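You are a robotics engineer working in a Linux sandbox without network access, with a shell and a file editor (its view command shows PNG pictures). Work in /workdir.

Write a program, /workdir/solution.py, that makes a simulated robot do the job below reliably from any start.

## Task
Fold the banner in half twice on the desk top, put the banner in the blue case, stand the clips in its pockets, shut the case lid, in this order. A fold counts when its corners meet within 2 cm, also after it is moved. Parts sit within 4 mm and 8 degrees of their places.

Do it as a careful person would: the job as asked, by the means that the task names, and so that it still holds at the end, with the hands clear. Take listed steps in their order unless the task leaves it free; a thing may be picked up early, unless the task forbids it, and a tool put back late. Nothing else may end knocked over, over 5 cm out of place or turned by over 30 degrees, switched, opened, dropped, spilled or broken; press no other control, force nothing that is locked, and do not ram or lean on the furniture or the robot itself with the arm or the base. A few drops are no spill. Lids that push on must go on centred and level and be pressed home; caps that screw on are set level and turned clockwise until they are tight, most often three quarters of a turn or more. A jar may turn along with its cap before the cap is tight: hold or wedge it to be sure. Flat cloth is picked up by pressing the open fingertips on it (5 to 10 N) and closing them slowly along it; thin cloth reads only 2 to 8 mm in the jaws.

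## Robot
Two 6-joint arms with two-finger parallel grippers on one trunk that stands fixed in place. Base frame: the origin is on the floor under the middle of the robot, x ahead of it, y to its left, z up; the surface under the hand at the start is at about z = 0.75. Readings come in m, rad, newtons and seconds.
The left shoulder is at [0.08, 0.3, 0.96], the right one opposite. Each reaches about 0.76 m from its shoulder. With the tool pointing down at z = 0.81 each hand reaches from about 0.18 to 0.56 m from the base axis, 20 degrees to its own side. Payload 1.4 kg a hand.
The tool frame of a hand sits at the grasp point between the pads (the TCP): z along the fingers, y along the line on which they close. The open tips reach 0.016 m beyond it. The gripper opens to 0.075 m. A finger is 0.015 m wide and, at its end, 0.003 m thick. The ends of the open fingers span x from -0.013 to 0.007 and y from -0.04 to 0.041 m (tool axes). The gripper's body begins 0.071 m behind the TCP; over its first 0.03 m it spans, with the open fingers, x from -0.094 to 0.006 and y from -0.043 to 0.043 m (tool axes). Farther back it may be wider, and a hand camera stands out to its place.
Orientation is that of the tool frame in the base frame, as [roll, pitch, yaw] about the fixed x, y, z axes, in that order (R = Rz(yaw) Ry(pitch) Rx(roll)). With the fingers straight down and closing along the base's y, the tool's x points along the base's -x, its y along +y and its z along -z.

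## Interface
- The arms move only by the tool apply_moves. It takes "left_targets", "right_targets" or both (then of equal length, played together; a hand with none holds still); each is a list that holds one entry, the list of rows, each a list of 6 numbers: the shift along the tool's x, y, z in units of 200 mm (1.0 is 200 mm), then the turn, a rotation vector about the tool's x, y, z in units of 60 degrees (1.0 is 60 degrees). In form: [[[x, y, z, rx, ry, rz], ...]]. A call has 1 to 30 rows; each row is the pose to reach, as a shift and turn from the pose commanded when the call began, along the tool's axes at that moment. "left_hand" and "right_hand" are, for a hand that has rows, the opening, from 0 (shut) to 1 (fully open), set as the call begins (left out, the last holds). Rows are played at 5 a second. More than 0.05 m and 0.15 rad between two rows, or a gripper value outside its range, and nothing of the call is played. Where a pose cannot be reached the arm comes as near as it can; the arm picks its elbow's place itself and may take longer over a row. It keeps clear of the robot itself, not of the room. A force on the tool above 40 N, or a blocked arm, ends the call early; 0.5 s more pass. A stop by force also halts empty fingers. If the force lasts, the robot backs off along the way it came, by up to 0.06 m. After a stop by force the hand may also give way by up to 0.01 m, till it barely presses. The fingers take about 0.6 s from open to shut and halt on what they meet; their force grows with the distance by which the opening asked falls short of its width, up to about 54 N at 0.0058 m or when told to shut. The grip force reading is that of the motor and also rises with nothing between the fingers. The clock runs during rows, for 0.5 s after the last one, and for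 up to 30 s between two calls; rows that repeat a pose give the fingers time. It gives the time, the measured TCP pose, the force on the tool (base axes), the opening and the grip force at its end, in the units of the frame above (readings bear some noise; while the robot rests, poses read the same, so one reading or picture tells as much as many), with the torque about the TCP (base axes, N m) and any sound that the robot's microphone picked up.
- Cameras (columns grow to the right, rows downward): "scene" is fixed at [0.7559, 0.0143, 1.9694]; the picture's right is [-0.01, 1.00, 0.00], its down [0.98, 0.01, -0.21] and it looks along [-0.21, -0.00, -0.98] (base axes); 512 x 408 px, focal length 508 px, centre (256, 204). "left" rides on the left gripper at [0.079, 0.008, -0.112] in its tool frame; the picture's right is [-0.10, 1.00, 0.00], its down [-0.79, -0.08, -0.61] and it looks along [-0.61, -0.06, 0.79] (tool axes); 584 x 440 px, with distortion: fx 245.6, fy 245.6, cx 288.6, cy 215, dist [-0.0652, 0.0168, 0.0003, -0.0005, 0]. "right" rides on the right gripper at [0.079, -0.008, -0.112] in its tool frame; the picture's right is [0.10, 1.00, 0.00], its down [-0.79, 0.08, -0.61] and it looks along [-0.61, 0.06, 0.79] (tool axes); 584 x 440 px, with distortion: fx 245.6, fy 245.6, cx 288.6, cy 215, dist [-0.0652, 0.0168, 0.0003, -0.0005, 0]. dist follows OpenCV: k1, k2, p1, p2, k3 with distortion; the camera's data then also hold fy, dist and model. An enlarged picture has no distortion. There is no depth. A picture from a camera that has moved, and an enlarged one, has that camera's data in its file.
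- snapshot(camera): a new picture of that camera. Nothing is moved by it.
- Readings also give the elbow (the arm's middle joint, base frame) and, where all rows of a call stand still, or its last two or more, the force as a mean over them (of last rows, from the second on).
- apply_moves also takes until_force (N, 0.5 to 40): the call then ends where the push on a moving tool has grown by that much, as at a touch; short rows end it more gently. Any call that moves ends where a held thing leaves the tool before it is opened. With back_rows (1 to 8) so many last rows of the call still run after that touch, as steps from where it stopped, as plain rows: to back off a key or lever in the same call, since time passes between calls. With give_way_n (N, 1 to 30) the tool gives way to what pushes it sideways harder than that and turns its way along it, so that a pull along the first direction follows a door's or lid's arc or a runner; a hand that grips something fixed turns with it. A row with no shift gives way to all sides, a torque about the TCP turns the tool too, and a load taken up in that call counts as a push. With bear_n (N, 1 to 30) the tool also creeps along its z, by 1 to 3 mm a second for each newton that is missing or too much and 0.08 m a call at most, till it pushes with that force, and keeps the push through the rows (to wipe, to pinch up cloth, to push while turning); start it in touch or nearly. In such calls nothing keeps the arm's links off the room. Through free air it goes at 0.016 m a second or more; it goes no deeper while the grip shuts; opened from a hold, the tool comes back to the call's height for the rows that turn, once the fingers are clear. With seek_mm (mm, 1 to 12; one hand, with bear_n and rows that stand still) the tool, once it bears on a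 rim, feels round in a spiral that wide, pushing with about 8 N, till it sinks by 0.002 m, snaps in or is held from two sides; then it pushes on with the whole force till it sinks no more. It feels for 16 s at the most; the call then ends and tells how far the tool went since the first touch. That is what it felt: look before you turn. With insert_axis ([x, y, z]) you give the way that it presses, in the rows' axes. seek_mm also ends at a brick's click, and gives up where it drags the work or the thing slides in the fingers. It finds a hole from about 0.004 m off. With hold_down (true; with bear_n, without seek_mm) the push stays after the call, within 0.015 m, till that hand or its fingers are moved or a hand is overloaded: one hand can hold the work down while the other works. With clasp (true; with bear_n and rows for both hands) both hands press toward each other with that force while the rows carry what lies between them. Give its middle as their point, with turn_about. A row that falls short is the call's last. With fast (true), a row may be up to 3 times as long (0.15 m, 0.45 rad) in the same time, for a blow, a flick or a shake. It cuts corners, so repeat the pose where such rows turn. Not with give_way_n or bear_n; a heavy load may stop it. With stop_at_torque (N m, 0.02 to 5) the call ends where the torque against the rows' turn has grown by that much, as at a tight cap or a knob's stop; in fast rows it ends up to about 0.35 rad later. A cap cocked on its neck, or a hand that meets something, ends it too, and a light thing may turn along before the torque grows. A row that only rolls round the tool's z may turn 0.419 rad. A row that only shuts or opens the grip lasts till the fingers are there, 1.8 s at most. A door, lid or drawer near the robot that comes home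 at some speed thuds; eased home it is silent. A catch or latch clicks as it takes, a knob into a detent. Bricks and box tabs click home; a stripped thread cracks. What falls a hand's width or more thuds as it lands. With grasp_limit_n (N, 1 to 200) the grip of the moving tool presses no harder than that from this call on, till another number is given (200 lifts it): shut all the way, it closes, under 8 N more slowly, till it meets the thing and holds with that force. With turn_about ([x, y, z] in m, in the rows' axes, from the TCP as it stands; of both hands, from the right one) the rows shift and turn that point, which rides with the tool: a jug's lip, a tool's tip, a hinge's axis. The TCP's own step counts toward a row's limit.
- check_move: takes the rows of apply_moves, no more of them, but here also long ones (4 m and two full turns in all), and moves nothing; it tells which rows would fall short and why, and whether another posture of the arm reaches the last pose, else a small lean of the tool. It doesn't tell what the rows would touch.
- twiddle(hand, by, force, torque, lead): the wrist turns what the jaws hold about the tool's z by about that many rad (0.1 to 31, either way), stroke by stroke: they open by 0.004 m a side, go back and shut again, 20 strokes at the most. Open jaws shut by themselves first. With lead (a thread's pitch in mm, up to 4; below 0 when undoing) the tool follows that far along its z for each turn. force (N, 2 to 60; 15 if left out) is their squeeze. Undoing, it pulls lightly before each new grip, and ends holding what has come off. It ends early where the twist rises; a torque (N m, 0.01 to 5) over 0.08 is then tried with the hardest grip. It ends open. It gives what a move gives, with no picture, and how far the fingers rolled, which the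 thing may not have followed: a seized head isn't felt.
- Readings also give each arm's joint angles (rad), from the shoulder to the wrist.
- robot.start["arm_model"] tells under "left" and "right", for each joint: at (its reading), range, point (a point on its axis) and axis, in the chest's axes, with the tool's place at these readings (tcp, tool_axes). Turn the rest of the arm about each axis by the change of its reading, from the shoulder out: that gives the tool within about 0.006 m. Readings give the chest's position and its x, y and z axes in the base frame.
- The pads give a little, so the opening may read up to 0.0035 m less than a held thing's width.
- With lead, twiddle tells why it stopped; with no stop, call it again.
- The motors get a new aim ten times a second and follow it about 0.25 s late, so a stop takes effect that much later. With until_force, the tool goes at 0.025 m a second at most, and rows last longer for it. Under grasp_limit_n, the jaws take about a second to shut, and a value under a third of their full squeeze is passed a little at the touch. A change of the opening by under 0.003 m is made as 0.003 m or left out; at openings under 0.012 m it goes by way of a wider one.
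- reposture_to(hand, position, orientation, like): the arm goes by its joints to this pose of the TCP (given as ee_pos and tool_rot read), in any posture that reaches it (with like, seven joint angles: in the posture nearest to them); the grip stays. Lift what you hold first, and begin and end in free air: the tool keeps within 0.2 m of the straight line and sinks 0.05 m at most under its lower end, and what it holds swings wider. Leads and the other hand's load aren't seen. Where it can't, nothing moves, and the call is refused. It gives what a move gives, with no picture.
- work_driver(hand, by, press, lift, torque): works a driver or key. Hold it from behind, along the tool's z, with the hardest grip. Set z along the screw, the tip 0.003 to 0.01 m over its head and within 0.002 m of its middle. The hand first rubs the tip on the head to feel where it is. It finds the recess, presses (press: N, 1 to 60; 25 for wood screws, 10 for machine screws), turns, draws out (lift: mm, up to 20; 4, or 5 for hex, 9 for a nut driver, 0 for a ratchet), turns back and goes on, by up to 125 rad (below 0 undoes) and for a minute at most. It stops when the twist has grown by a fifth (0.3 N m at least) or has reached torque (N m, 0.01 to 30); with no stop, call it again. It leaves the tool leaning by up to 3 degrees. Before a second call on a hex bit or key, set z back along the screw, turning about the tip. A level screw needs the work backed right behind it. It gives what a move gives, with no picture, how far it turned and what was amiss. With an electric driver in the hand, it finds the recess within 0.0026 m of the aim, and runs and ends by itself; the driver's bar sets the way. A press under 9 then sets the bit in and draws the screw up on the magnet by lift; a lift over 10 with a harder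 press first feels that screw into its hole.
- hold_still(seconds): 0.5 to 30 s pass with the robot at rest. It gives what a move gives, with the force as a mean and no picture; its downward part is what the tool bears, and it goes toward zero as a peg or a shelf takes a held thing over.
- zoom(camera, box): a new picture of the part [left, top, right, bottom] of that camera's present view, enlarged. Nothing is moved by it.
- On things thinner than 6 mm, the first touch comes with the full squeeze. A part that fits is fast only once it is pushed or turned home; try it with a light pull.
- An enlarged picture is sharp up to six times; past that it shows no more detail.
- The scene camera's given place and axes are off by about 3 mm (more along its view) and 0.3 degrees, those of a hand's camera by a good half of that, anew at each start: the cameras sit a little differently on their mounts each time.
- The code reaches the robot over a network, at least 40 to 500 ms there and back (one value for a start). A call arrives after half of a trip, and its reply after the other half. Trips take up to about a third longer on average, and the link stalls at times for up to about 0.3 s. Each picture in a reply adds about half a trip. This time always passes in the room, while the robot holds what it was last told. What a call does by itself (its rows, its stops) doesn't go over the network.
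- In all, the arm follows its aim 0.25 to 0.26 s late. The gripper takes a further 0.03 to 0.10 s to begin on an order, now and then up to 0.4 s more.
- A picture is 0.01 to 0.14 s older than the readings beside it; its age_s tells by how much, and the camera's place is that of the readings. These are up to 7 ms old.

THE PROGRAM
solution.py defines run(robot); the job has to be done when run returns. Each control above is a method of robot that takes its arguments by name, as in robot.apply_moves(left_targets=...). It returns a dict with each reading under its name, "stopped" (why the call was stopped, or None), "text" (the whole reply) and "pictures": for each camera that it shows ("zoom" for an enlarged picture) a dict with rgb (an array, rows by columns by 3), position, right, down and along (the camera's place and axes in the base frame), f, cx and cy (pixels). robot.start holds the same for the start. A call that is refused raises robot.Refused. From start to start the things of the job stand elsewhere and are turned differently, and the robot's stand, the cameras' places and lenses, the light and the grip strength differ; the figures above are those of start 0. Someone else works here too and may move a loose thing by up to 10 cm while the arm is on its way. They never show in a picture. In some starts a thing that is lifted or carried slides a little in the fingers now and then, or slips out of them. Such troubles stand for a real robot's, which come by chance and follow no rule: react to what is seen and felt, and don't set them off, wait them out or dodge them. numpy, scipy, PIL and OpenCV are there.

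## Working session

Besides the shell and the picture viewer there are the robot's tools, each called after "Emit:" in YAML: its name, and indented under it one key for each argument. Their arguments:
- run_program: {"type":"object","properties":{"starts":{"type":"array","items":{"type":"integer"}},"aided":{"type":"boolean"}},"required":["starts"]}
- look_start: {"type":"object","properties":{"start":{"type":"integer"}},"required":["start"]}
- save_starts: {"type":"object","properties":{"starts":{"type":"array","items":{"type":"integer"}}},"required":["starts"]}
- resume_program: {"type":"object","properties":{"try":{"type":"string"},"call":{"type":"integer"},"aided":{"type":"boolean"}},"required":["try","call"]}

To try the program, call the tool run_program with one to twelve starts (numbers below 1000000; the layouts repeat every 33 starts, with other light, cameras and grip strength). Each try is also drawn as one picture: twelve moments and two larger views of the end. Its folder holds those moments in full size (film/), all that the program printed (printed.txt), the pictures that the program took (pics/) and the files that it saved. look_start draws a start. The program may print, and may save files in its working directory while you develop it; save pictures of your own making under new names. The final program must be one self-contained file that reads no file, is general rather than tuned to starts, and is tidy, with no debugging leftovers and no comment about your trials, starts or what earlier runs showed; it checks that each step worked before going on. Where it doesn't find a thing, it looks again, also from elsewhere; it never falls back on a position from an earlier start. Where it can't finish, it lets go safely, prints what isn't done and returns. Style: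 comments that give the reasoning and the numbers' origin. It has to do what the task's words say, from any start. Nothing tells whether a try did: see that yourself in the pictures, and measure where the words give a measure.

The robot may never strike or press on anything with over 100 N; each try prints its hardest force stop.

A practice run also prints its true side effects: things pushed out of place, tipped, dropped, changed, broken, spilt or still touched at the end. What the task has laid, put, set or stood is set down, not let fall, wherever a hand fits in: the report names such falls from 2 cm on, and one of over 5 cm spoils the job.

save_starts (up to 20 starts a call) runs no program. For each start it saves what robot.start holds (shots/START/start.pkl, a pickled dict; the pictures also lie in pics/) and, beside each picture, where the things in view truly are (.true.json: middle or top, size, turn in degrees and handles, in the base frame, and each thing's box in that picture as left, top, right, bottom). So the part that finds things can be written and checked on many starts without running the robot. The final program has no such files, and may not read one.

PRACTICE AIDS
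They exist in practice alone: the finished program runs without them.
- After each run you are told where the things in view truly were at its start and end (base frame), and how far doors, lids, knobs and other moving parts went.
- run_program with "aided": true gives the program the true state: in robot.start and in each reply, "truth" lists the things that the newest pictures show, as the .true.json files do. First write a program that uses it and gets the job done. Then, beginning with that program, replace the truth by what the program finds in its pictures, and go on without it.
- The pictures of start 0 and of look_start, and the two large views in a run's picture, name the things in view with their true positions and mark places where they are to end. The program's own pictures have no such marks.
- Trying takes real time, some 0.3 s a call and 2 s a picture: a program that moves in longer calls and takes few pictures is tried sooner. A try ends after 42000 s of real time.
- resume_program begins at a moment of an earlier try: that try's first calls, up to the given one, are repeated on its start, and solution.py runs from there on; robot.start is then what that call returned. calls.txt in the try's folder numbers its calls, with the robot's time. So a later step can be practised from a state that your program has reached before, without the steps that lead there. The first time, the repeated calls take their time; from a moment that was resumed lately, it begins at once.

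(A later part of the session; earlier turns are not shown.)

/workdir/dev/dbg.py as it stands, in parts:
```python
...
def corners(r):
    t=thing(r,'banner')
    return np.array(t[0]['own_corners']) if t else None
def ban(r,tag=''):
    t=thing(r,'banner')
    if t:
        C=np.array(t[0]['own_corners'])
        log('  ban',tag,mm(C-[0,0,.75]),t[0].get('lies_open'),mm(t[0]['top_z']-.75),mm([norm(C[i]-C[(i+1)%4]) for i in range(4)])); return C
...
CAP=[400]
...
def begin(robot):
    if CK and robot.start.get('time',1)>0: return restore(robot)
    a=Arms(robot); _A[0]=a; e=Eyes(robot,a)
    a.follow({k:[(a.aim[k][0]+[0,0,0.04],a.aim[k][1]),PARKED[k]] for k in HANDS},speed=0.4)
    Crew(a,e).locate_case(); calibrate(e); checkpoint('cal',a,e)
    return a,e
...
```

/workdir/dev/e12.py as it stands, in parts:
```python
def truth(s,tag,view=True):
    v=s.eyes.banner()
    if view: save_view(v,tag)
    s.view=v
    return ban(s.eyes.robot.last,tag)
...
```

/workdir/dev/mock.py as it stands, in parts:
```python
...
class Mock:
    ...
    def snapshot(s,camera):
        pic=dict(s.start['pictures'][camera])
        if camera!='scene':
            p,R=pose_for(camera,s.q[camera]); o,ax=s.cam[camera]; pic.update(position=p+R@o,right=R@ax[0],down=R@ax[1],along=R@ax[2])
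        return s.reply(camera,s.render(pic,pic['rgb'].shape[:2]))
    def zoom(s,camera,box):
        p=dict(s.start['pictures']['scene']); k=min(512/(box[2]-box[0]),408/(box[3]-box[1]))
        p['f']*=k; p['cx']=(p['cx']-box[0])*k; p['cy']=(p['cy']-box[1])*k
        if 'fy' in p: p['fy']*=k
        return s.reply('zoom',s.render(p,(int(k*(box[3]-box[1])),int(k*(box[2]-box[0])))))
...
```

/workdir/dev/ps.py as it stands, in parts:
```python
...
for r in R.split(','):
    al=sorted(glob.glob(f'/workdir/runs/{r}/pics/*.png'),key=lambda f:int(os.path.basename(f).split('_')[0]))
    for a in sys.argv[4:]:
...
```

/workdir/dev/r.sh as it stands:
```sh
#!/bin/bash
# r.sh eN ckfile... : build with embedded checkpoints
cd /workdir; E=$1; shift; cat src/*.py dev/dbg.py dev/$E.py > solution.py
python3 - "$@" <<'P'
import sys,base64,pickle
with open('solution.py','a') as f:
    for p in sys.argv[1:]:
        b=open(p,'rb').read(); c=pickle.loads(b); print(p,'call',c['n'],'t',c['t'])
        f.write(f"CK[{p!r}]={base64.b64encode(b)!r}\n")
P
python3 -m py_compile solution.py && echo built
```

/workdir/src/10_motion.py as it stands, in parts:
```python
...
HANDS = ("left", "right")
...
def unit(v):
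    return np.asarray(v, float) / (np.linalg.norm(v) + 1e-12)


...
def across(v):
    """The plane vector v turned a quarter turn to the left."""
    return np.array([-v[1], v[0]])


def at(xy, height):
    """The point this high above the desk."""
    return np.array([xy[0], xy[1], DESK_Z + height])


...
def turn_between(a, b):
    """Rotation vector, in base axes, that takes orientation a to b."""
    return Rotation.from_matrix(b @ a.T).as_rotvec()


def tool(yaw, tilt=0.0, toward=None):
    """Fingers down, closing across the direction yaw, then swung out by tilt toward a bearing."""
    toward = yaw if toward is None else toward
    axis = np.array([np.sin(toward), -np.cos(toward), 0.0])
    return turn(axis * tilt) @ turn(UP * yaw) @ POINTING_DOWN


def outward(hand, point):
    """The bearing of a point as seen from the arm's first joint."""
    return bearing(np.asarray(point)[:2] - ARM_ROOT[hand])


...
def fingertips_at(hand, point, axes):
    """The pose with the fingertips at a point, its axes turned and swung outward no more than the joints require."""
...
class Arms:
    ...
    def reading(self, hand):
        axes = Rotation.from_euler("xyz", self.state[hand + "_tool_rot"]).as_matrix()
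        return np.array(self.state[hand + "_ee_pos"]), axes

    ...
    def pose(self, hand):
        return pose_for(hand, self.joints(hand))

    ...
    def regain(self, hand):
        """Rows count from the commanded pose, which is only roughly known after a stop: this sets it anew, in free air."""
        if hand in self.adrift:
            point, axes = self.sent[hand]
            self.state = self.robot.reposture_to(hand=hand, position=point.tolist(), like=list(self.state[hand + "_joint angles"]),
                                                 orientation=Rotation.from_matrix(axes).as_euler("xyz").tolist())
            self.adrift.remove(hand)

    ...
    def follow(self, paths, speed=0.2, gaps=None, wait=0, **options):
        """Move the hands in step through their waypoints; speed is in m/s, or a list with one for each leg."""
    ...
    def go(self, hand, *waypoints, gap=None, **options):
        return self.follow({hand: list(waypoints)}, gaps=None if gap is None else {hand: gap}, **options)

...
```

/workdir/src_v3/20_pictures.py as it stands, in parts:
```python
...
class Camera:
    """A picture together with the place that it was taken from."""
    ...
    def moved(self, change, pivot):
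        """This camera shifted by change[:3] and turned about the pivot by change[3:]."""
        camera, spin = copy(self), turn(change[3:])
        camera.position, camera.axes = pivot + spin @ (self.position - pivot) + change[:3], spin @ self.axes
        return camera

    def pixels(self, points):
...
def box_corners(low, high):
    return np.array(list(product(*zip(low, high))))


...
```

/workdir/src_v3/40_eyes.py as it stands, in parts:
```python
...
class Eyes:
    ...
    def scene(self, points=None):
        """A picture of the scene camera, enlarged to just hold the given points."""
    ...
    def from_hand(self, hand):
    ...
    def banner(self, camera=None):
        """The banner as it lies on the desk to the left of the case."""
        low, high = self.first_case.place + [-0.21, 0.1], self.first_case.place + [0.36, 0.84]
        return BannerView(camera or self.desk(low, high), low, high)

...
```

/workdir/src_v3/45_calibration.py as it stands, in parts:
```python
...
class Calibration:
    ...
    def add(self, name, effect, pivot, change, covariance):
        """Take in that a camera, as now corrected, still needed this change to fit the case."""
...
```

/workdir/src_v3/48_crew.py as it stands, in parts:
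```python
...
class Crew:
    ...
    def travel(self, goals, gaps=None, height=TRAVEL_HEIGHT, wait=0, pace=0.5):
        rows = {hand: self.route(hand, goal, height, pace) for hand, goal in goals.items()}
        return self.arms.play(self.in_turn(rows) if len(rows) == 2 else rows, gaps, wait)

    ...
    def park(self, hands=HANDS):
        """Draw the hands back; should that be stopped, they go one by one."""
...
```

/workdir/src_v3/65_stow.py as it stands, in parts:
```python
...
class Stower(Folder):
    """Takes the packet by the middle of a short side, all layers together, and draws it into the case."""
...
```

Emit:
resume_program:
  try: "026_start7"
  call: 120
  aided: true

```text
start 7: the program ran to its end; ended at 243 s after 51 calls; force stops 0; side effects: banner is still touched; picture: runs/028_start7/film.png
truly, at the start (base frame, m): banner middle [0.59, 0.12, 0.768], its own corners [[0.455, 0.172, 0.764], [0.521, 0.113, 0.752], [0.703, 0.124, 0.751], [0.7, 0.203, 0.751]], 29% lying open; desk top top [0.535, 0.01, 0.75], turned -90.0 degrees; banner case top [0.466, -0.315, 0.754], turned -90.0 degrees; orange banner clip middle [0.304, 0.394, 0.765], turned 3.0 degrees; orange banner clip middle [0.606, 0.417, 0.765], turned -67.0 degrees; orange banner clip middle [0.298, 0.315, 0.765], turned -77.0 degrees; orange banner clip middle [0.426, 0.386, 0.765], turned 152.0 degrees; case lid middle [0.601, -0.315, 0.924], turned to 105.0 degrees (shut 0.0, open 105.0); blue case middle [0.435, -0.315, 0.772], turned -90.0 degrees
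truly, at the end (base frame, m): banner middle [0.519, 0.072, 0.78], its own corners [[0.355, 0.074, 0.754], [0.483, -0.009, 0.909], [0.668, -0.051, 0.764], [0.685, 0.22, 0.757]], 60% lying open; desk top top [0.535, 0.01, 0.75], turned -90.0 degrees; orange banner clip middle [0.293, 0.416, 0.765], turned 3.0 degrees; orange banner clip middle [0.606, 0.417, 0.765], turned -67.0 degrees; orange banner clip middle [0.322, 0.468, 0.765], turned 35.0 degrees; orange banner clip middle [0.395, 0.471, 0.765], turned -151.0 degrees; case lid middle [0.601, -0.315, 0.924], turned to 105.0 degrees (shut 0.0, open 105.0); blue case middle [0.435, -0.315, 0.772], turned -90.0 degrees
truly, parts that move: case lid turns from 0 (shut) to 105 (open) degrees: 105 at the start, 105 to 105 on the way, 105 at the end; right cable flap turns from 0 (shut) to 100 (open) degrees: -0 at the start, -0 to -0 on the way, -0 at the end
```

```bash
cd /workdir; cat runs/028_start7/log.txt | cut -c1-200; python3 dev/ps.py 028_start7 4 440 zoom 'right'
```

```text
[0|1] restored 120 190.2 190.4
[192.4|6]   ban start [[241,211,1],[303,-57,1],[663,-56,15],[641,208,12]] 0.94 17 [275,360,265,400]
[197.9|22] down l [0.611 0.179 0.764] err [ 5 -7 13] [ 0 -1  0] F [-1.3, -0.2, 4.7] gap 0.0 
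[197.9|22] down r [0.521 0.003 0.77 ] err [ 5  5 30] [ 1 -1  0] F [1.4, 0.3, 10.6] gap 0.0498 
[199.3|37]   ban swept -0.015 [635,192,752] [[260,225,3],[303,-51,1],[673,-49,14],[659,219,12]] 0.96 14 [279,370,268,399]
[201.2|52]   ban swept 0.0 [645,200,752] [[270,230,3],[303,-46,1],[676,-41,14],[666,223,12]] 0.95 14 [278,373,264,396]
[203.0|66]   ban swept 0.015 [656,209,752] [[284,235,3],[306,-38,1],[679,-36,14],[677,228,12]] 0.94 14 [274,373,264,393]
[205.2|82]   ban swept 0.03 [667,223,752] [[284,235,3],[306,-38,1],[679,-35,14],[682,234,10]] 0.94 14 [274,373,269,398]
[207.1|98]   ban swept 0.045 [679,230,752] [[290,239,3],[308,-35,1],[679,-37,14],[690,237,1]] 0.95 14 [275,371,275,400]
[208.9|113]   ban swept 0.06 [690,246,751] [[289,240,3],[308,-35,1],[679,-37,14],[691,230,7]] 0.93 14 [276,371,267,402]
[212.0|131]   ban after [[289,240,3],[308,-35,1],[679,-37,14],[691,230,7]] 0.93 14 [276,371,267,402]
[232.6|248] pinch r [274,-12] ang 180 yaw 13 tilt 0.0 askew 90  press -1,0,3 shut -1,1,3 up 1,1,24 gap 0.0017
[235.1|269]   ban lifted [316,-10,801] [[276,229,2],[340,-4,34],[667,-51,14],[687,218,7]] 0.89 54 [244,331,270,411]
[238.8|295]   ban lifted [350,-9,873] [[276,197,1],[375,-4,103],[667,-51,14],[687,218,7]] 0.81 126 [246,309,270,412]
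[238.8|316] TEXT 167 right hand out of reach, approached as far as the arm can: row 3 (row 3: joint 4 at its end (1 is at the shoulder); short by 0.009 m and 0.0 rad)
[241.9|318]   ban shaken [[355,74,4],[483,-9,159],[668,-51,14],[685,220,7]] 0.6 184 [217,239,272,361]
19
```

View /workdir/v/a.png

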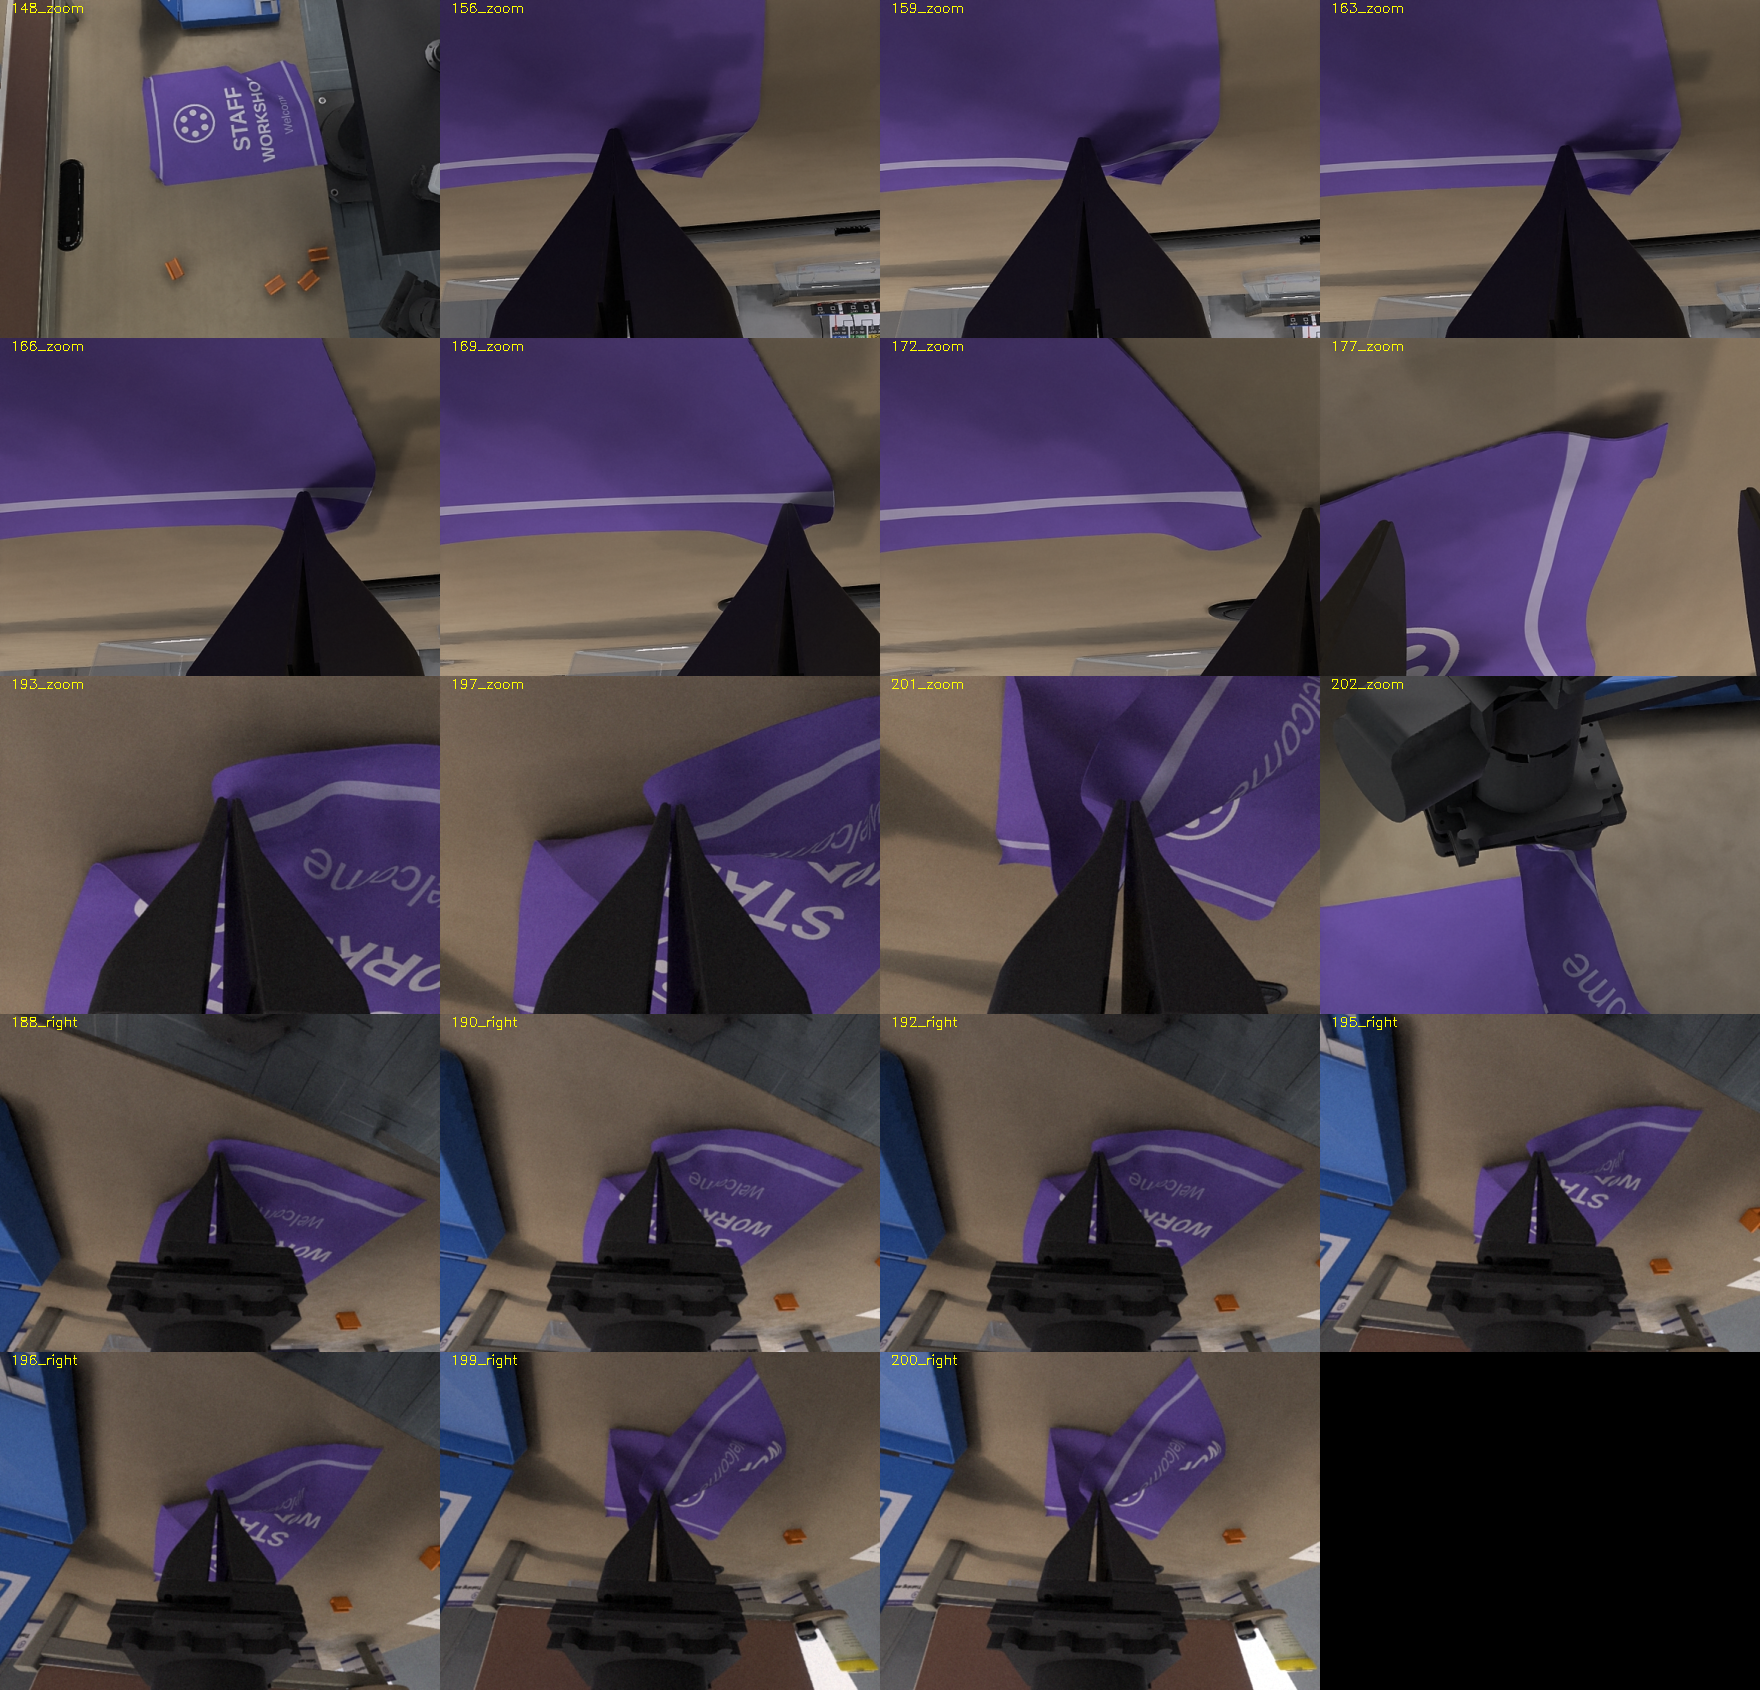

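```bash
cd /workdir && cat >> dev/dbg.py <<'E'
_K=[0]
def shot(e,hand,p,r,tag):
    "zoomed picture round p with the true corners drawn in"
    robot=e.robot
    if hand=='scene':
        cam=e.scene(box_corners(np.array(p)-[r,r,0],np.array(p)+[r,r,0.01]))
    else:
        a=e.arms; c0=e.from_hand(hand); u=np.clip(c0.pixels(np.array(p)),r,[584-r,440-r])
        cam=Camera(robot.zoom(camera=hand,box=[int(u[0]-r),int(u[1]-r),int(u[0]+r),int(u[1]+r)])['pictures']['zoom'])
        (ra,rx),(pt,ax)=a.reading(hand),a.pose(hand)
        cam=cam.moved(np.append(pt-ra,turn_between(rx,ax)),ra); cam=cam.moved((e.mount_error[hand].reshape(2,3)@ax.T).ravel(),pt)
    im=np.clip(cam.rgb[...,::-1]*1.4,0,255).astype(np.uint8).copy(); C=ban(robot.last,tag)
    for c in ([] if C is None else C):
        u,v=(tuple(int(x) for x in np.clip(cam.pixels(q),-999,1999)) for q in (c,at(c,0))); cv2.circle(im,u,3,(0,0,255),-1); cv2.line(im,u,v,(0,255,0),1)
    cv2.putText(im,tag,(3,22),0,.7,(0,255,255),2); _K[0]+=1; cv2.imwrite(f'shot{_K[0]:02d}.jpg',im); return C
E
cat > dev/shots.py <<'E'
import sys,glob,cv2,numpy as np
R,cols,W=sys.argv[1],int(sys.argv[2]),int(sys.argv[3])
fs=[f for r in R.split(',') for f in sorted(glob.glob(f'/workdir/runs/{r}/'+(sys.argv[4] if len(sys.argv)>4 else 'shot*.jpg')))]
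ims=[]
for f in fs:
    i=cv2.imread(f); k=W/max(i.shape[:2]); i=cv2.resize(i,None,fx=k,fy=k,interpolation=cv2.INTER_AREA); o=np.zeros((W,W,3),np.uint8); o[:len(i),:i.shape[1]]=i[:W,:W]
    if '*' in R or ',' in R: cv2.putText(o,f.split('/')[-2][4:],(3,W-5),0,.45,(0,255,255),1)
    ims.append(o)
ims+=[ims[0]*0]*(-len(ims)%cols)
cv2.imwrite('/workdir/v/a.png',np.vstack([np.hstack(ims[k:k+cols]) for k in range(0,len(ims),cols)])); print(len(fs))
E
cat > dev/e21.py <<'E'
def main(robot):
    a,e=begin(robot); CAP[0]=robot.start['time']+90; c=Stower(a,e)
    for h in HANDS: a.adrift.add(h); a.regain(h)
    e.robot.snapshot(camera='scene'); C=corners(robot.last)
    def both(tag):
        for k in(2,3): D=shot(e,'scene',C[k],0.06,f'{tag} c{k}')
        return D
    C=both('start')
    H=lambda p,z:fingertips_at('right',at(p,z),tool(0.6,0.3))
    def stroke(start,end,hold,tag,look=True):
        o=outward('left',end); P=lambda p,z:fingertips_at('left',at(p,z),tool(o,0.6))
        c.travel({'left':P(start,0.03),'right':H(hold,0.03)},{'left':0,'right':0.05},0.08)
        a.follow({'left':[P(start,-0.015)],'right':[H(hold,-0.025)]},0.07)
        a.go('left',P(end,-0.012),speed=0.07); a.go('left',P(end,0.04),speed=0.1); a.go('right',H(hold,0.04),speed=0.1)
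        D=shot(e,'left',at(end,0)-0.03*np.append(unit(end-start),0),60,tag+' hand')
        c.park(); return shot(e,'scene',D[3],0.06,tag)
    out=unit(np.array([1.0,0.9]))
    C=stroke(C[3][:2]-0.035*out,C[3][:2]+0.09*out,[0.52,0.0],'diag')
    al=unit((C[3]-C[2])[:2]); inn=across(al)
    C=stroke(C[3][:2]-0.08*al+0.012*inn,C[3][:2]+0.06*al+0.012*inn,C[2][:2]+0.05*al+0.09*inn,'along')
    C=stroke(C[3][:2]-0.05*out,C[3][:2]+0.06*out,[0.52,0.0],'diag2')
    e.banner()
E
dev/r.sh e21 runs/026_start7/ck_flat.pkl
```

```text
runs/026_start7/ck_flat.pkl call 120 t 190.2
built
```

Emit:
resume_program:
  try: "026_start7"
  call: 120
  aided: true

```text
start 7: the program ran to its end; ended at 240 s after 33 calls; force stops 0; side effects: none; picture: runs/029_start7/film.png
truly, at the start (base frame, m): banner middle [0.59, 0.12, 0.768], its own corners [[0.455, 0.172, 0.764], [0.521, 0.113, 0.752], [0.703, 0.124, 0.751], [0.7, 0.203, 0.751]], 29% lying open; desk top top [0.535, 0.01, 0.75], turned -90.0 degrees; banner case top [0.466, -0.315, 0.754], turned -90.0 degrees; orange banner clip middle [0.304, 0.394, 0.765], turned 3.0 degrees; orange banner clip middle [0.606, 0.417, 0.765], turned -67.0 degrees; orange banner clip middle [0.298, 0.315, 0.765], turned -77.0 degrees; orange banner clip middle [0.426, 0.386, 0.765], turned 152.0 degrees; case lid middle [0.601, -0.315, 0.924], turned to 105.0 degrees (shut 0.0, open 105.0); blue case middle [0.435, -0.315, 0.772], turned -90.0 degrees
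truly, at the end (base frame, m): banner middle [0.537, 0.113, 0.752], its own corners [[0.354, 0.273, 0.752], [0.345, 0.007, 0.751], [0.72, -0.024, 0.761], [0.744, 0.245, 0.755]], 91% lying open; desk top top [0.535, 0.01, 0.75], turned -90.0 degrees; banner case top [0.466, -0.315, 0.754], turned -90.0 degrees; orange banner clip middle [0.293, 0.416, 0.765], turned 3.0 degrees; orange banner clip middle [0.606, 0.417, 0.765], turned -67.0 degrees; orange banner clip middle [0.322, 0.468, 0.765], turned 35.0 degrees; orange banner clip middle [0.395, 0.471, 0.765], turned -151.0 degrees; case lid middle [0.601, -0.315, 0.924], turned to 105.0 degrees (shut 0.0, open 105.0); blue case middle [0.435, -0.315, 0.772], turned -90.0 degrees
truly, parts that move: case lid turns from 0 (shut) to 105 (open) degrees: 105 at the start, 105 to 105 on the way, 105 at the end; right cable flap turns from 0 (shut) to 100 (open) degrees: -0 at the start, -0 to -0 on the way, -0 at the end; right latch of the clear box turns from 0 (shut) to 158 (open) degrees: 158 at the start, 158 to 158 on the way, 158 at the end
```

```bash
cd /workdir; cat runs/029_start7/log.txt | cut -c1-200; python3 dev/shots.py 029_start7 4 440
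```

```text
[0|1] restored 120 190.2 190.4
[192.4|7]   ban start c2 [[241,211,1],[303,-57,1],[663,-56,15],[641,208,12]] 0.94 17 [275,360,265,400]
[192.4|8]   ban start c3 [[241,211,1],[303,-57,1],[663,-56,15],[641,208,12]] 0.94 17 [275,360,265,400]
[204.0|77]   ban diag hand [[301,246,3],[315,-28,1],[676,-44,14],[702,221,7]] 0.91 17 [274,362,266,402]
[208.2|86]   ban diag [[301,246,3],[315,-28,1],[676,-44,14],[702,221,7]] 0.91 17 [274,362,266,402]
[219.7|144]   ban along hand [[299,246,3],[322,-29,1],[677,-39,13],[703,219,7]] 0.9 18 [276,355,259,405]
[224.0|154]   ban along [[299,246,3],[322,-29,1],[677,-39,13],[703,219,7]] 0.9 18 [276,355,259,405]
[234.7|212]   ban diag2 hand [[354,273,2],[345,7,1],[720,-24,11],[744,245,5]] 0.91 14 [266,376,270,391]
[238.9|221]   ban diag2 [[354,273,2],[345,7,1],[720,-24,11],[744,245,5]] 0.91 14 [266,376,270,391]
8
```

View /workdir/v/a.png

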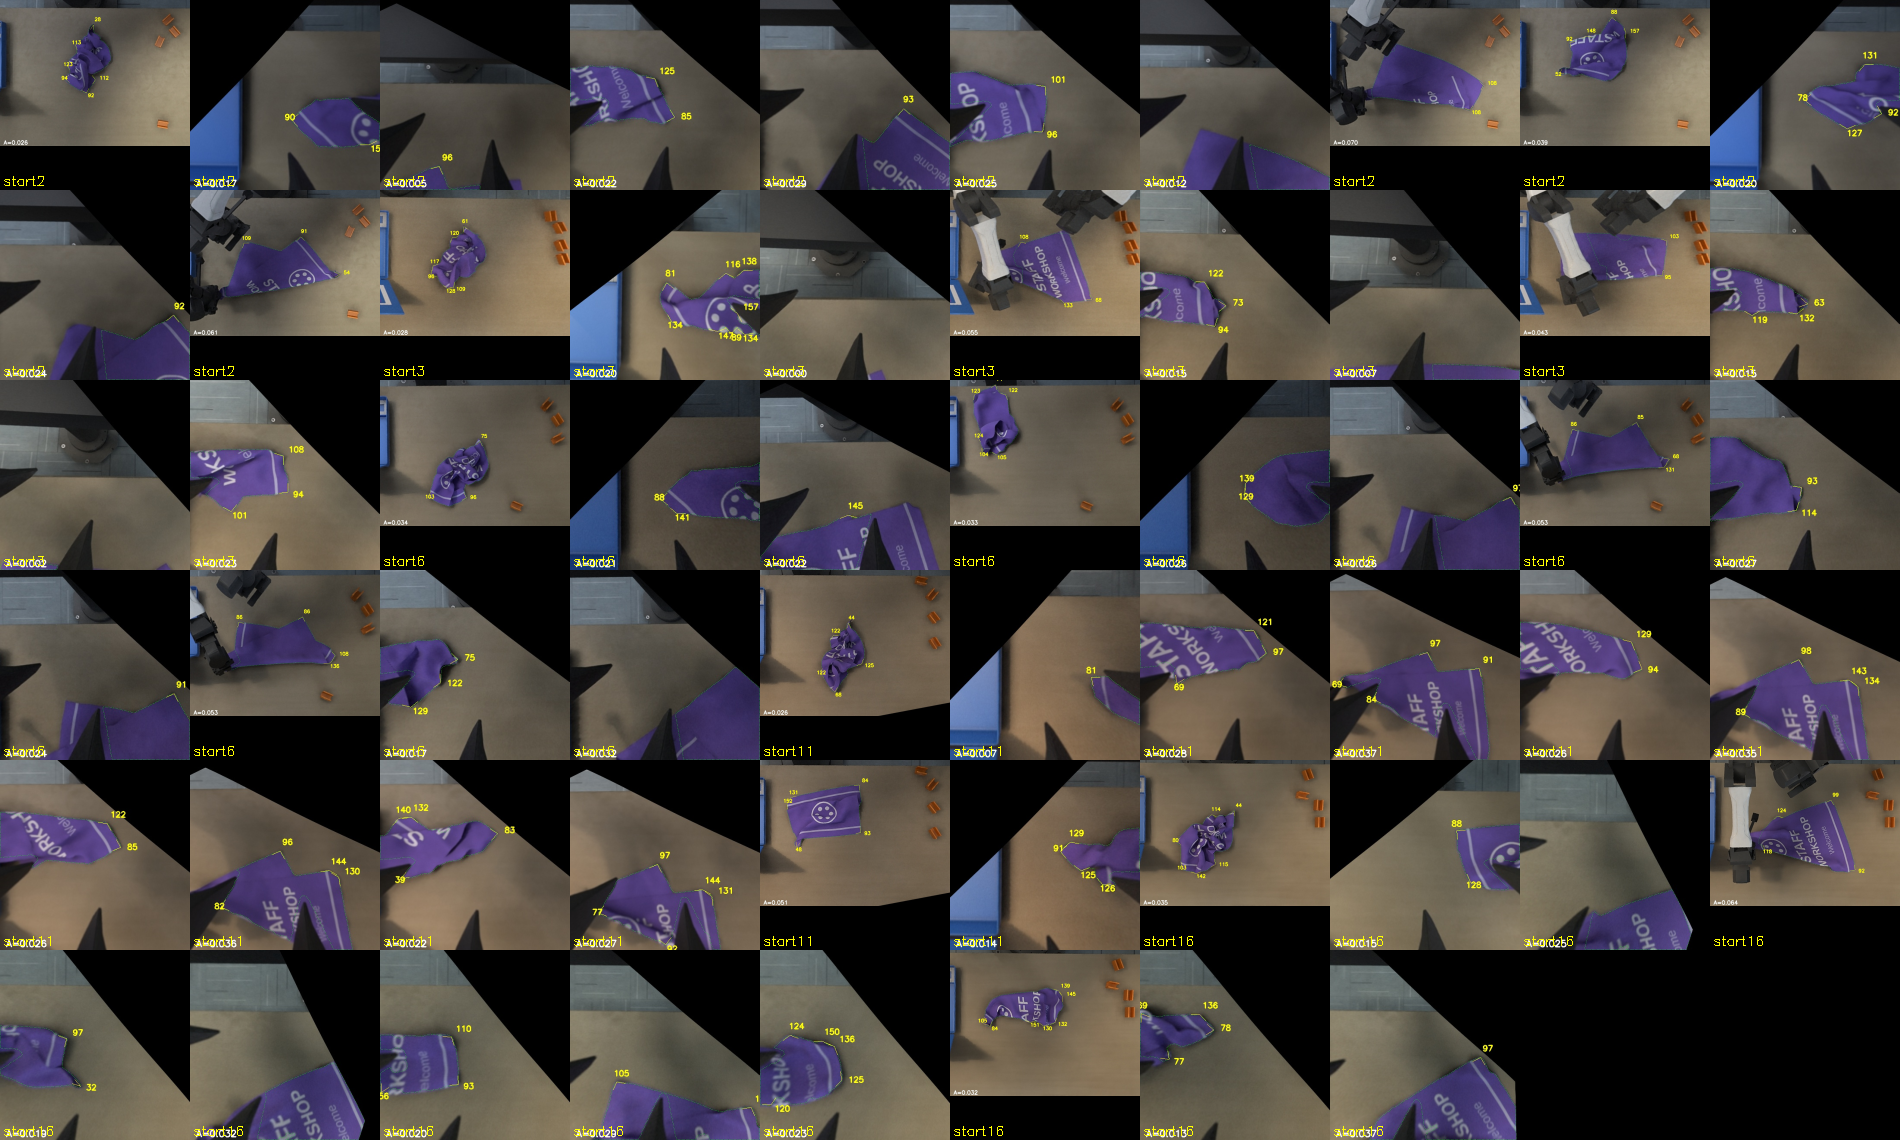

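```bash
cd /workdir
for s in 6 11 16; do echo "== $s"; grep -v "TEXT\|checkpoint\|cal \|clips\|sight\|pick\|put \|gap 0.024\|lane\|lags\|left the tool" runs/026_start$s/log.txt | sed 's/press.*gap/gap/' | cut -c1-130; done
```

```text
== 6
[1.9|9] case [437,-270] [  0.4 105.4] 0.98
[26.5|72] variant 1 0.08 ABC (0.02, 0.045) False
[56.2|158] gap 0.0392
[67.6|199]   ban  [[461,215,1],[523,143,2],[676,110,1],[687,161,4]] 0.29 61 [95,157,52,232]
[67.6|199] ROUND diagonal
[80.3|288] pinch l [466,220] ang 75 yaw 78 tilt 0.0 askew 0  gap 0.0
[92.2|386] pinch l [466,220] ang 75 yaw 78 tilt 0.0 askew 0  gap 0.0022
[101.8|477]    single ['[2,27,44,31]']
[108.1|530]   ban  [[400,313,206],[345,232,3],[438,-47,1],[347,194,1]] 0.35 218 [225,294,258,243]
[108.1|530] trailing r exp [382,-31] off [57,-9] from holder 362
[119.6|623] pinch r [439,-39] ang 88 yaw 3 tilt 0.0 askew 0  gap 0.0017
[130.6|722]    taut ['[2,27,48,34]', '[46,36,2,25]']
[139.6|795]    shaken [[2,-1,0],[-4,-14,-24],[-12,-43,0],[-4,-27,-21]] [273,382,274,338]
[151.7|890]   ban  [[667,388,1],[405,313,1],[507,-45,29],[418,172,1]] 0.6 29 [273,373,236,330]
[151.7|890] trailing l exp [322,190] off [93,-17] from holder 227
[163.0|981] pinch l [415,173] ang 145 yaw -87 tilt 0.0 askew 0  gap 0.0119
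[184.2|1145]   ban  [[247,5,1],[292,44,21],[524,-49,35],[515,19,1]] 0.28 57 [63,250,77,268]
[184.2|1145] ROUND diagonal
[198.9|1229] pinch l [245,6] ang 71 yaw -107 tilt 0.0 askew 0  gap 0.0018
[207.7|1317]    single ['[18,4,38,43]']
[214.0|1380]   ban  [[372,336,34],[380,339,190],[362,90,1],[415,-6,1]] 0.32 216 [156,313,110,346]
[214.0|1380] trailing r exp [382,-31] off [51,22] from holder 331
[225.4|1471] pinch r [433,-9] ang 129 yaw 19 tilt 0.0 askew 0  gap 0.0022
[235.4|1571]    taut ['[19,2,38,46]', '[37,46,24,3]']
[243.1|1638]    shaken [[-1,-11,-17],[1,0,0],[10,-32,-21],[5,-44,-2]] [208,397,239,370]
[254.8|1726]   ban  [[394,279,7],[552,396,3],[416,28,1],[579,-39,5]] 0.48 30 [197,392,176,368]
[254.8|1730]   ban  [[394,279,7],[552,396,3],[416,28,1],[579,-39,5]] 0.48 30 [197,392,176,368]
[254.8|1730] trailing l exp [343,89] off [75,-55] from holder 190
[266.1|1819]    single ['[39,46,21,3]']
[272.1|1867]   ban  [[385,-31,1],[428,80,1],[334,-207,15],[356,-256,197]] 0.39 210 [119,302,190,300]
[272.1|1867] trailing l exp [382,99] off [29,-8] from holder 342
[284.0|1986] pinch l [412,91] ang 93 yaw 35 tilt 0.0 askew 0  gap 0.0025
[295.3|2098]    taut ['[20,1,39,49]', '[37,48,24,3]']
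[303.4|2187]    shaken [[-2,-13,-16],[2,0,-1],[11,-32,-21],[6,-47,-1]] [202,382,249,372]
[314.5|2291]   ban  [[410,265,3],[565,375,1],[427,14,1],[583,-59,0]] 0.49 27 [190,386,172,367]
[314.5|2295]   ban  [[410,265,3],[565,375,1],[427,14,1],[583,-59,0]] 0.49 27 [190,386,172,367]
[314.5|2295] trailing l exp [343,89] off [87,-69] from holder 180
[325.9|2388]    single ['[39,44,21,3]']
[332.0|2439]   ban  [[432,-100,1],[360,45,14],[358,-127,40],[356,-256,197]] 0.27 209 [162,174,203,262]
[332.0|2439] trailing l exp [382,99] off [-13,-40] from holder 310
[343.7|2538] pinch l [369,59] ang 75 yaw -7 tilt 0.0 askew 0  gap 0.0028
[353.8|2654]    taut ['[24,1,26,45]', '[36,44,19,3]']
[362.1|2738]    shaken [[-1,-13,-22],[-1,0,-2],[1,-25,-9],[5,-42,-1]] [239,262,192,367]
[373.3|2826]   ban  [[344,254,13],[538,397,16],[492,136,1],[576,-33,4]] 0.66 35 [241,265,189,369]
[373.3|2826] trailing l exp [343,89] off [8,157] from holder 365
[384.7|2900] pinch l [351,246] ang 101 yaw -88 tilt 0.0 askew 0  gap 0.002
[398.4|2994]    taut ['[1,23,45,35]', '[37,43,24,3]']
[407.0|3050]    shaken [[1,1,-2],[2,2,-23],[7,-36,-25],[-2,-34,-1]] [218,385,252,346]
[416.4|3130] STOP row 6 (left hand): the arm was blocked (arm near the other arm) ([0.5375, 0.1591, 0.8908], [-5.0, 5.4, -2.0], [0
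[425.8|3219] TIME UP
== 11
[1.9|9] case [391,-262] [ -0.3 104.7] 0.82
[22.0|65] variant 0 0.115 ABC (0.02, 0.045) True
[30.1|91] gap 0.0394
[69.9|219]   ban  [[374,198,14],[460,148,0],[581,185,1],[543,134,15]] 0.23 64 [100,127,65,181]
[69.9|219] ROUND diagonal
[81.7|341] pinch l [389,183] ang 44 yaw 2 tilt 0.0 askew 90  gap 0.0031
[89.3|435]    single ['[4,8,31,27]']
[95.0|493]   ban  [[328,287,189],[368,250,124],[385,70,1],[375,193,1]] 0.2 214 [85,219,123,215]
[95.0|493] trailing r exp [360,-36] off [28,107] from holder 243
[105.2|593] pinch r [388,71] ang 81 yaw -39 tilt 0.0 askew 0  gap 0.0016
[111.8|666]    taut ['[4,10,41,31]', '[40,36,1,27]']
[123.9|770]    single ['[50,41,2,27]']
[129.2|813]   ban  [[339,162,3],[412,-47,5],[367,-259,206],[415,-101,1]] 0.37 206 [221,296,263,274]
[129.2|813] trailing l exp [360,94] off [-28,72] from holder 422
[137.9|885] pinch l [332,166] ang 97 yaw -11 tilt 0.0 askew 0  gap 0.0016
[146.7|962]    taut ['[2,27,50,37]', '[48,38,1,28]']
[154.8|1031]    shaken [[1,-1,1],[-10,-11,-24],[-19,-43,-2],[-12,-26,-25]] [286,397,294,384]
[164.9|1112]   ban  [[680,344,22],[397,315,1],[454,-62,26],[354,179,5]] 0.58 26 [285,382,262,366]
[164.9|1112] trailing l exp [300,208] off [-29,6] from holder 315
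[172.7|1179] STOP row 1 (left hand): FORCE 40 N (the readings are from after the stop) ([0.2893, 0.199, 0.7688], [0.9, 0.8, 6.6], 
[174.8|1187] pinch l [271,214] ang 97 yaw 67 tilt 0.0 askew 0  gap 0.0008
[185.4|1278]    single ['[51,41,2,28]']
[190.7|1329]   ban  [[378,150,2],[399,-71,5],[369,-259,216],[386,-68,5]] 0.35 216 [222,284,285,218]
[190.7|1329] trailing l exp [360,94] off [9,62] from holder 411
[199.7|1423] pinch l [369,155] ang 94 yaw -23 tilt 0.0 askew 0  gap 0.0016
[208.2|1512]    taut ['[2,27,50,39]', '[48,38,1,28]']
[216.1|1591]    shaken [[2,-2,1],[-9,-12,-22],[-20,-43,0],[-13,-27,-24]] [274,396,295,389]
[225.8|1678]   ban  [[681,341,27],[419,297,1],[465,-64,39],[350,167,4]] 0.57 39 [267,366,260,375]
[225.8|1678] trailing l exp [300,208] off [-12,-14] from holder 289
[231.9|1732] STOP row 1 (left hand): FORCE 40 N (the readings are from after the stop) ([0.309, 0.1751, 0.7684], [-0.2, -0.9, 4.4]
[234.5|1744] pinch l [288,194] ang 98 yaw -109 tilt 0.0 askew 0  gap 0.0
[246.8|1848]    single ['[51,40,2,28]']
[252.0|1894]   ban  [[349,148,4],[392,-72,13],[369,-258,225],[281,-66,28]] 0.31 225 [224,283,289,226]
[252.0|1894] trailing l exp [360,94] off [-18,59] from holder 408
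[261.2|1988] pinch l [342,152] ang 85 yaw -18 tilt 0.0 askew 0  gap 0.0016
[270.1|2073]    taut ['[2,26,49,24]', '[48,38,1,27]']
[278.1|2156]    shaken [[1,-1,1],[-7,-13,-22],[-19,-43,0],[-12,-28,-25]] [271,393,296,393]
[288.4|2266]   ban  [[679,354,22],[419,298,1],[475,-64,50],[352,171,3]] 0.58 50 [267,370,269,375]
[288.4|2266] trailing l exp [300,208] off [-9,-11] from holder 289
[294.9|2333] STOP row 1 (left hand): FORCE 40 N (the readings are from after the stop) ([0.3124, 0.1783, 0.7685], [-0.7, -0.8, 4.4
[297.2|2342] pinch l [291,197] ang 96 yaw -109 tilt 0.0 askew 0  gap 0.0
[309.2|2446]    single ['[51,40,2,28]']
[314.4|2491]   ban  [[316,141,1],[288,-76,1],[367,-257,232],[363,-146,28]] 0.3 232 [219,304,232,292]
[314.4|2491] trailing l exp [360,94] off [-50,52] from holder 404
[322.4|2556] pinch l [310,145] ang 83 yaw 7 tilt 0.0 askew 0  gap 0.0016
[331.0|2633]    taut ['[2,25,49,36]', '[48,37,1,27]']
[338.8|2703]    shaken [[2,-1,1],[-2,-15,-22],[-20,-43,-1],[-10,-27,-23]] [265,390,291,370]
[349.0|2784]   ban  [[658,378,17],[462,285,1],[479,-61,60],[379,167,7]] 0.47 60 [218,351,255,350]
[349.0|2784] trailing l exp [300,208] off [22,-17] from holder 268
[358.0|2848] pinch l [322,191] ang 97 yaw -109 tilt 0.0 askew 0  gap 0.0
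[366.3|2903] pinch l [322,191] ang 97 yaw -109 tilt 0.0 askew 0  gap 0.0012
[374.1|2963]    taut ['[41,45,28,0]', '[46,34,1,27]']
[384.1|3023]   ban  [[275,228,1],[346,-40,1],[521,-19,1],[464,233,6]] 0.43 38 [277,176,258,189]
[384.1|3023] ROUND diagonal
[395.5|3072] pinch l [520,-20] ang 48 yaw -16 tilt 0.3 askew 90  gap 0.002
[403.0|3130]    single ['[49,37,1,26]']
[408.7|3174]   ban  [[349,-5,5],[413,84,3],[384,294,191],[324,275,1]] 0.25 217 [110,283,200,281]
[408.7|3174] trailing r exp [360,-36] off [-9,35] from holder 314
[417.4|3234] pinch r [351,-1] ang 91 yaw -4 tilt 0.0 askew 0  gap 0.0012
[426.1|3305]    taut ['[50,35,3,23]', '[3,27,48,36]']
[430.0|3364] TIME UP
== 16
[2.0|8] case [433,-513] [1.000e-01 1.052e+02] 0.89
[23.6|68] variant 1 0.08 BCA (0.02, 0.045) False
[58.6|182]   ban  [[430,-39,10],[481,-119,2],[619,-169,1],[628,-154,29]] 0.3 58 [95,147,33,230]
[58.6|182] ROUND diagonal
[71.7|263] pinch l [420,-47] ang 44 yaw -23 tilt 0.3 askew 90  gap 0.0111
[79.9|344]    single ['[4,22,42,30]']
[85.5|394]   ban  [[367,279,218],[438,175,2],[393,-21,1],[434,110,1]] 0.31 227 [250,201,137,283]
[85.5|394] trailing r exp [378,-90] off [-57,73] from holder 282
[95.4|479] pinch r [321,-17] ang 88 yaw -40 tilt 0.0 askew 0  gap 0.0021
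[103.3|548]    taut ['[4,24,45,33]', '[43,38,5,20]']
[110.4|605]    shaken [[-2,1,2],[3,-9,-24],[0,-43,-1],[2,-29,-16]] [277,405,201,352]
[120.6|691]   ban  [[666,161,1],[391,64,1],[586,-280,15],[454,-145,1]] 0.58 34 [292,396,189,372]
[120.6|694]   ban  [[666,161,1],[391,64,1],[586,-280,15],[454,-145,1]] 0.58 34 [292,396,189,372]
[120.6|694] trailing l exp [318,-97] off [123,-53] from holder 153
[131.9|781]    single ['[45,38,5,17]']
[137.7|822]   ban  [[479,-35,14],[414,-117,5],[437,-362,197],[437,-332,10]] 0.28 216 [105,312,189,300]
[137.7|822] trailing l exp [378,-10] off [95,-34] from holder 330
[149.0|903] pinch l [473,-44] ang 32 yaw -147 tilt -0.2 askew 68  gap 0.0018
[158.7|986]    taut ['[3,25,45,32]', '[48,37,6,20]']
[165.8|1041]    shaken [[0,3,-2],[2,-12,-24],[-1,-43,0],[1,-30,-15]] [265,390,199,354]
[176.3|1123]   ban  [[616,159,3],[376,27,1],[583,-280,13],[476,-140,1]] 0.63 34 [274,370,177,330]
[176.3|1123] trailing l exp [318,-97] off [44,103] from holder 336
[185.6|1198] pinch l [361,6] ang 127 yaw -94 tilt 0.0 askew 0  gap 0.0018
[197.6|1315]    taut ['[25,2,37,42]', '[44,34,3,18]']
[205.3|1391]    shaken [[1,1,-27],[0,-1,-3],[3,-36,-2],[4,-38,-20]] [238,352,183,398]
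[226.9|1588]    single ['[44,37,4,16]']
[232.7|1639]   ban  [[374,-69,2],[388,-95,12],[430,-354,200],[404,-233,56]] 0.3 214 [31,323,190,175]
[232.7|1639] trailing l exp [378,-10] off [91,-39] from holder 323
[242.7|1738] pinch l [468,-49] ang 93 yaw -41 tilt 0.3 askew 0  gap 0.0027
[249.7|1808]    taut ['[8,12,40,39]', '[43,37,5,19]']
[256.8|1870]    shaken [[-4,3,-8],[0,-3,-14],[1,-39,-1],[1,-34,-20]] [95,384,192,400]
[267.2|1964]   ban  [[535,183,5],[464,104,1],[580,-268,20],[408,-206,1]] 0.5 32 [106,390,184,409]
[267.2|1964] trailing l exp [318,-97] off [86,-112] from holder 140
[277.8|2052]    single ['[44,38,4,16]']
[283.6|2117]   ban  [[387,-60,1],[402,-105,10],[433,-366,197],[460,-367,14]] 0.28 213 [48,323,185,316]
[283.6|2117] trailing l exp [378,-10] off [81,-31] from holder 328
[292.1|2231] pinch l [458,-41] ang 125 yaw -19 tilt 0.3 askew 0  gap 0.0027
[298.5|2303]    taut ['[6,7,39,37]', '[40,38,5,19]']
[313.1|2429]   ban  [[434,25,6],[411,12,1],[534,-272,19],[475,-245,1]] 0.28 51 [27,310,67,273]
[313.1|2429] ROUND diagonal
[325.6|2511] pinch r [519,-257] ang 84 yaw -67 tilt 0.0 askew 0  gap 0.0021
[334.5|2582]    single ['[45,38,4,18]']
[340.2|2636]   ban  [[351,-56,9],[420,-178,0],[454,-359,180],[404,-281,43]] 0.27 210 [140,258,165,234]
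[340.2|2636] trailing l exp [378,-10] off [-35,-50] from holder 301
[350.0|2727] pinch l [342,-60] ang 78 yaw -5 tilt 0.0 askew 0  gap 0.0018
[358.8|2802]    taut ['[2,26,45,35]', '[46,37,7,18]']
[366.1|2861]    shaken [[-1,0,0],[1,-13,-24],[7,-41,-2],[5,-33,-15]] [282,359,153,370]
[377.2|2955]   ban  [[584,154,7],[352,-2,1],[613,-234,15],[475,-187,1]] 0.52 33 [280,349,146,358]
[377.2|2955] trailing l exp [318,-131] off [34,113] from holder 335
[387.7|3046] pinch l [351,-18] ang 151 yaw -77 tilt 0.0 askew 0  gap 0.0021
[399.6|3153]    taut ['[22,3,35,38]', '[41,35,5,14]']
[407.3|3218]    shaken [[2,-1,-25],[-1,-2,1],[0,-35,-6],[5,-33,-17]] [260,331,123,331]
[428.9|3389]    single ['[45,39,4,16]']
[428.9|3409] TIME UP
```

```bash
cd /workdir && python3 dev/shots.py 026_start2,026_start3,026_start6,026_start11,026_start16 10 190 'view*.jpg'
```

```text
58
```

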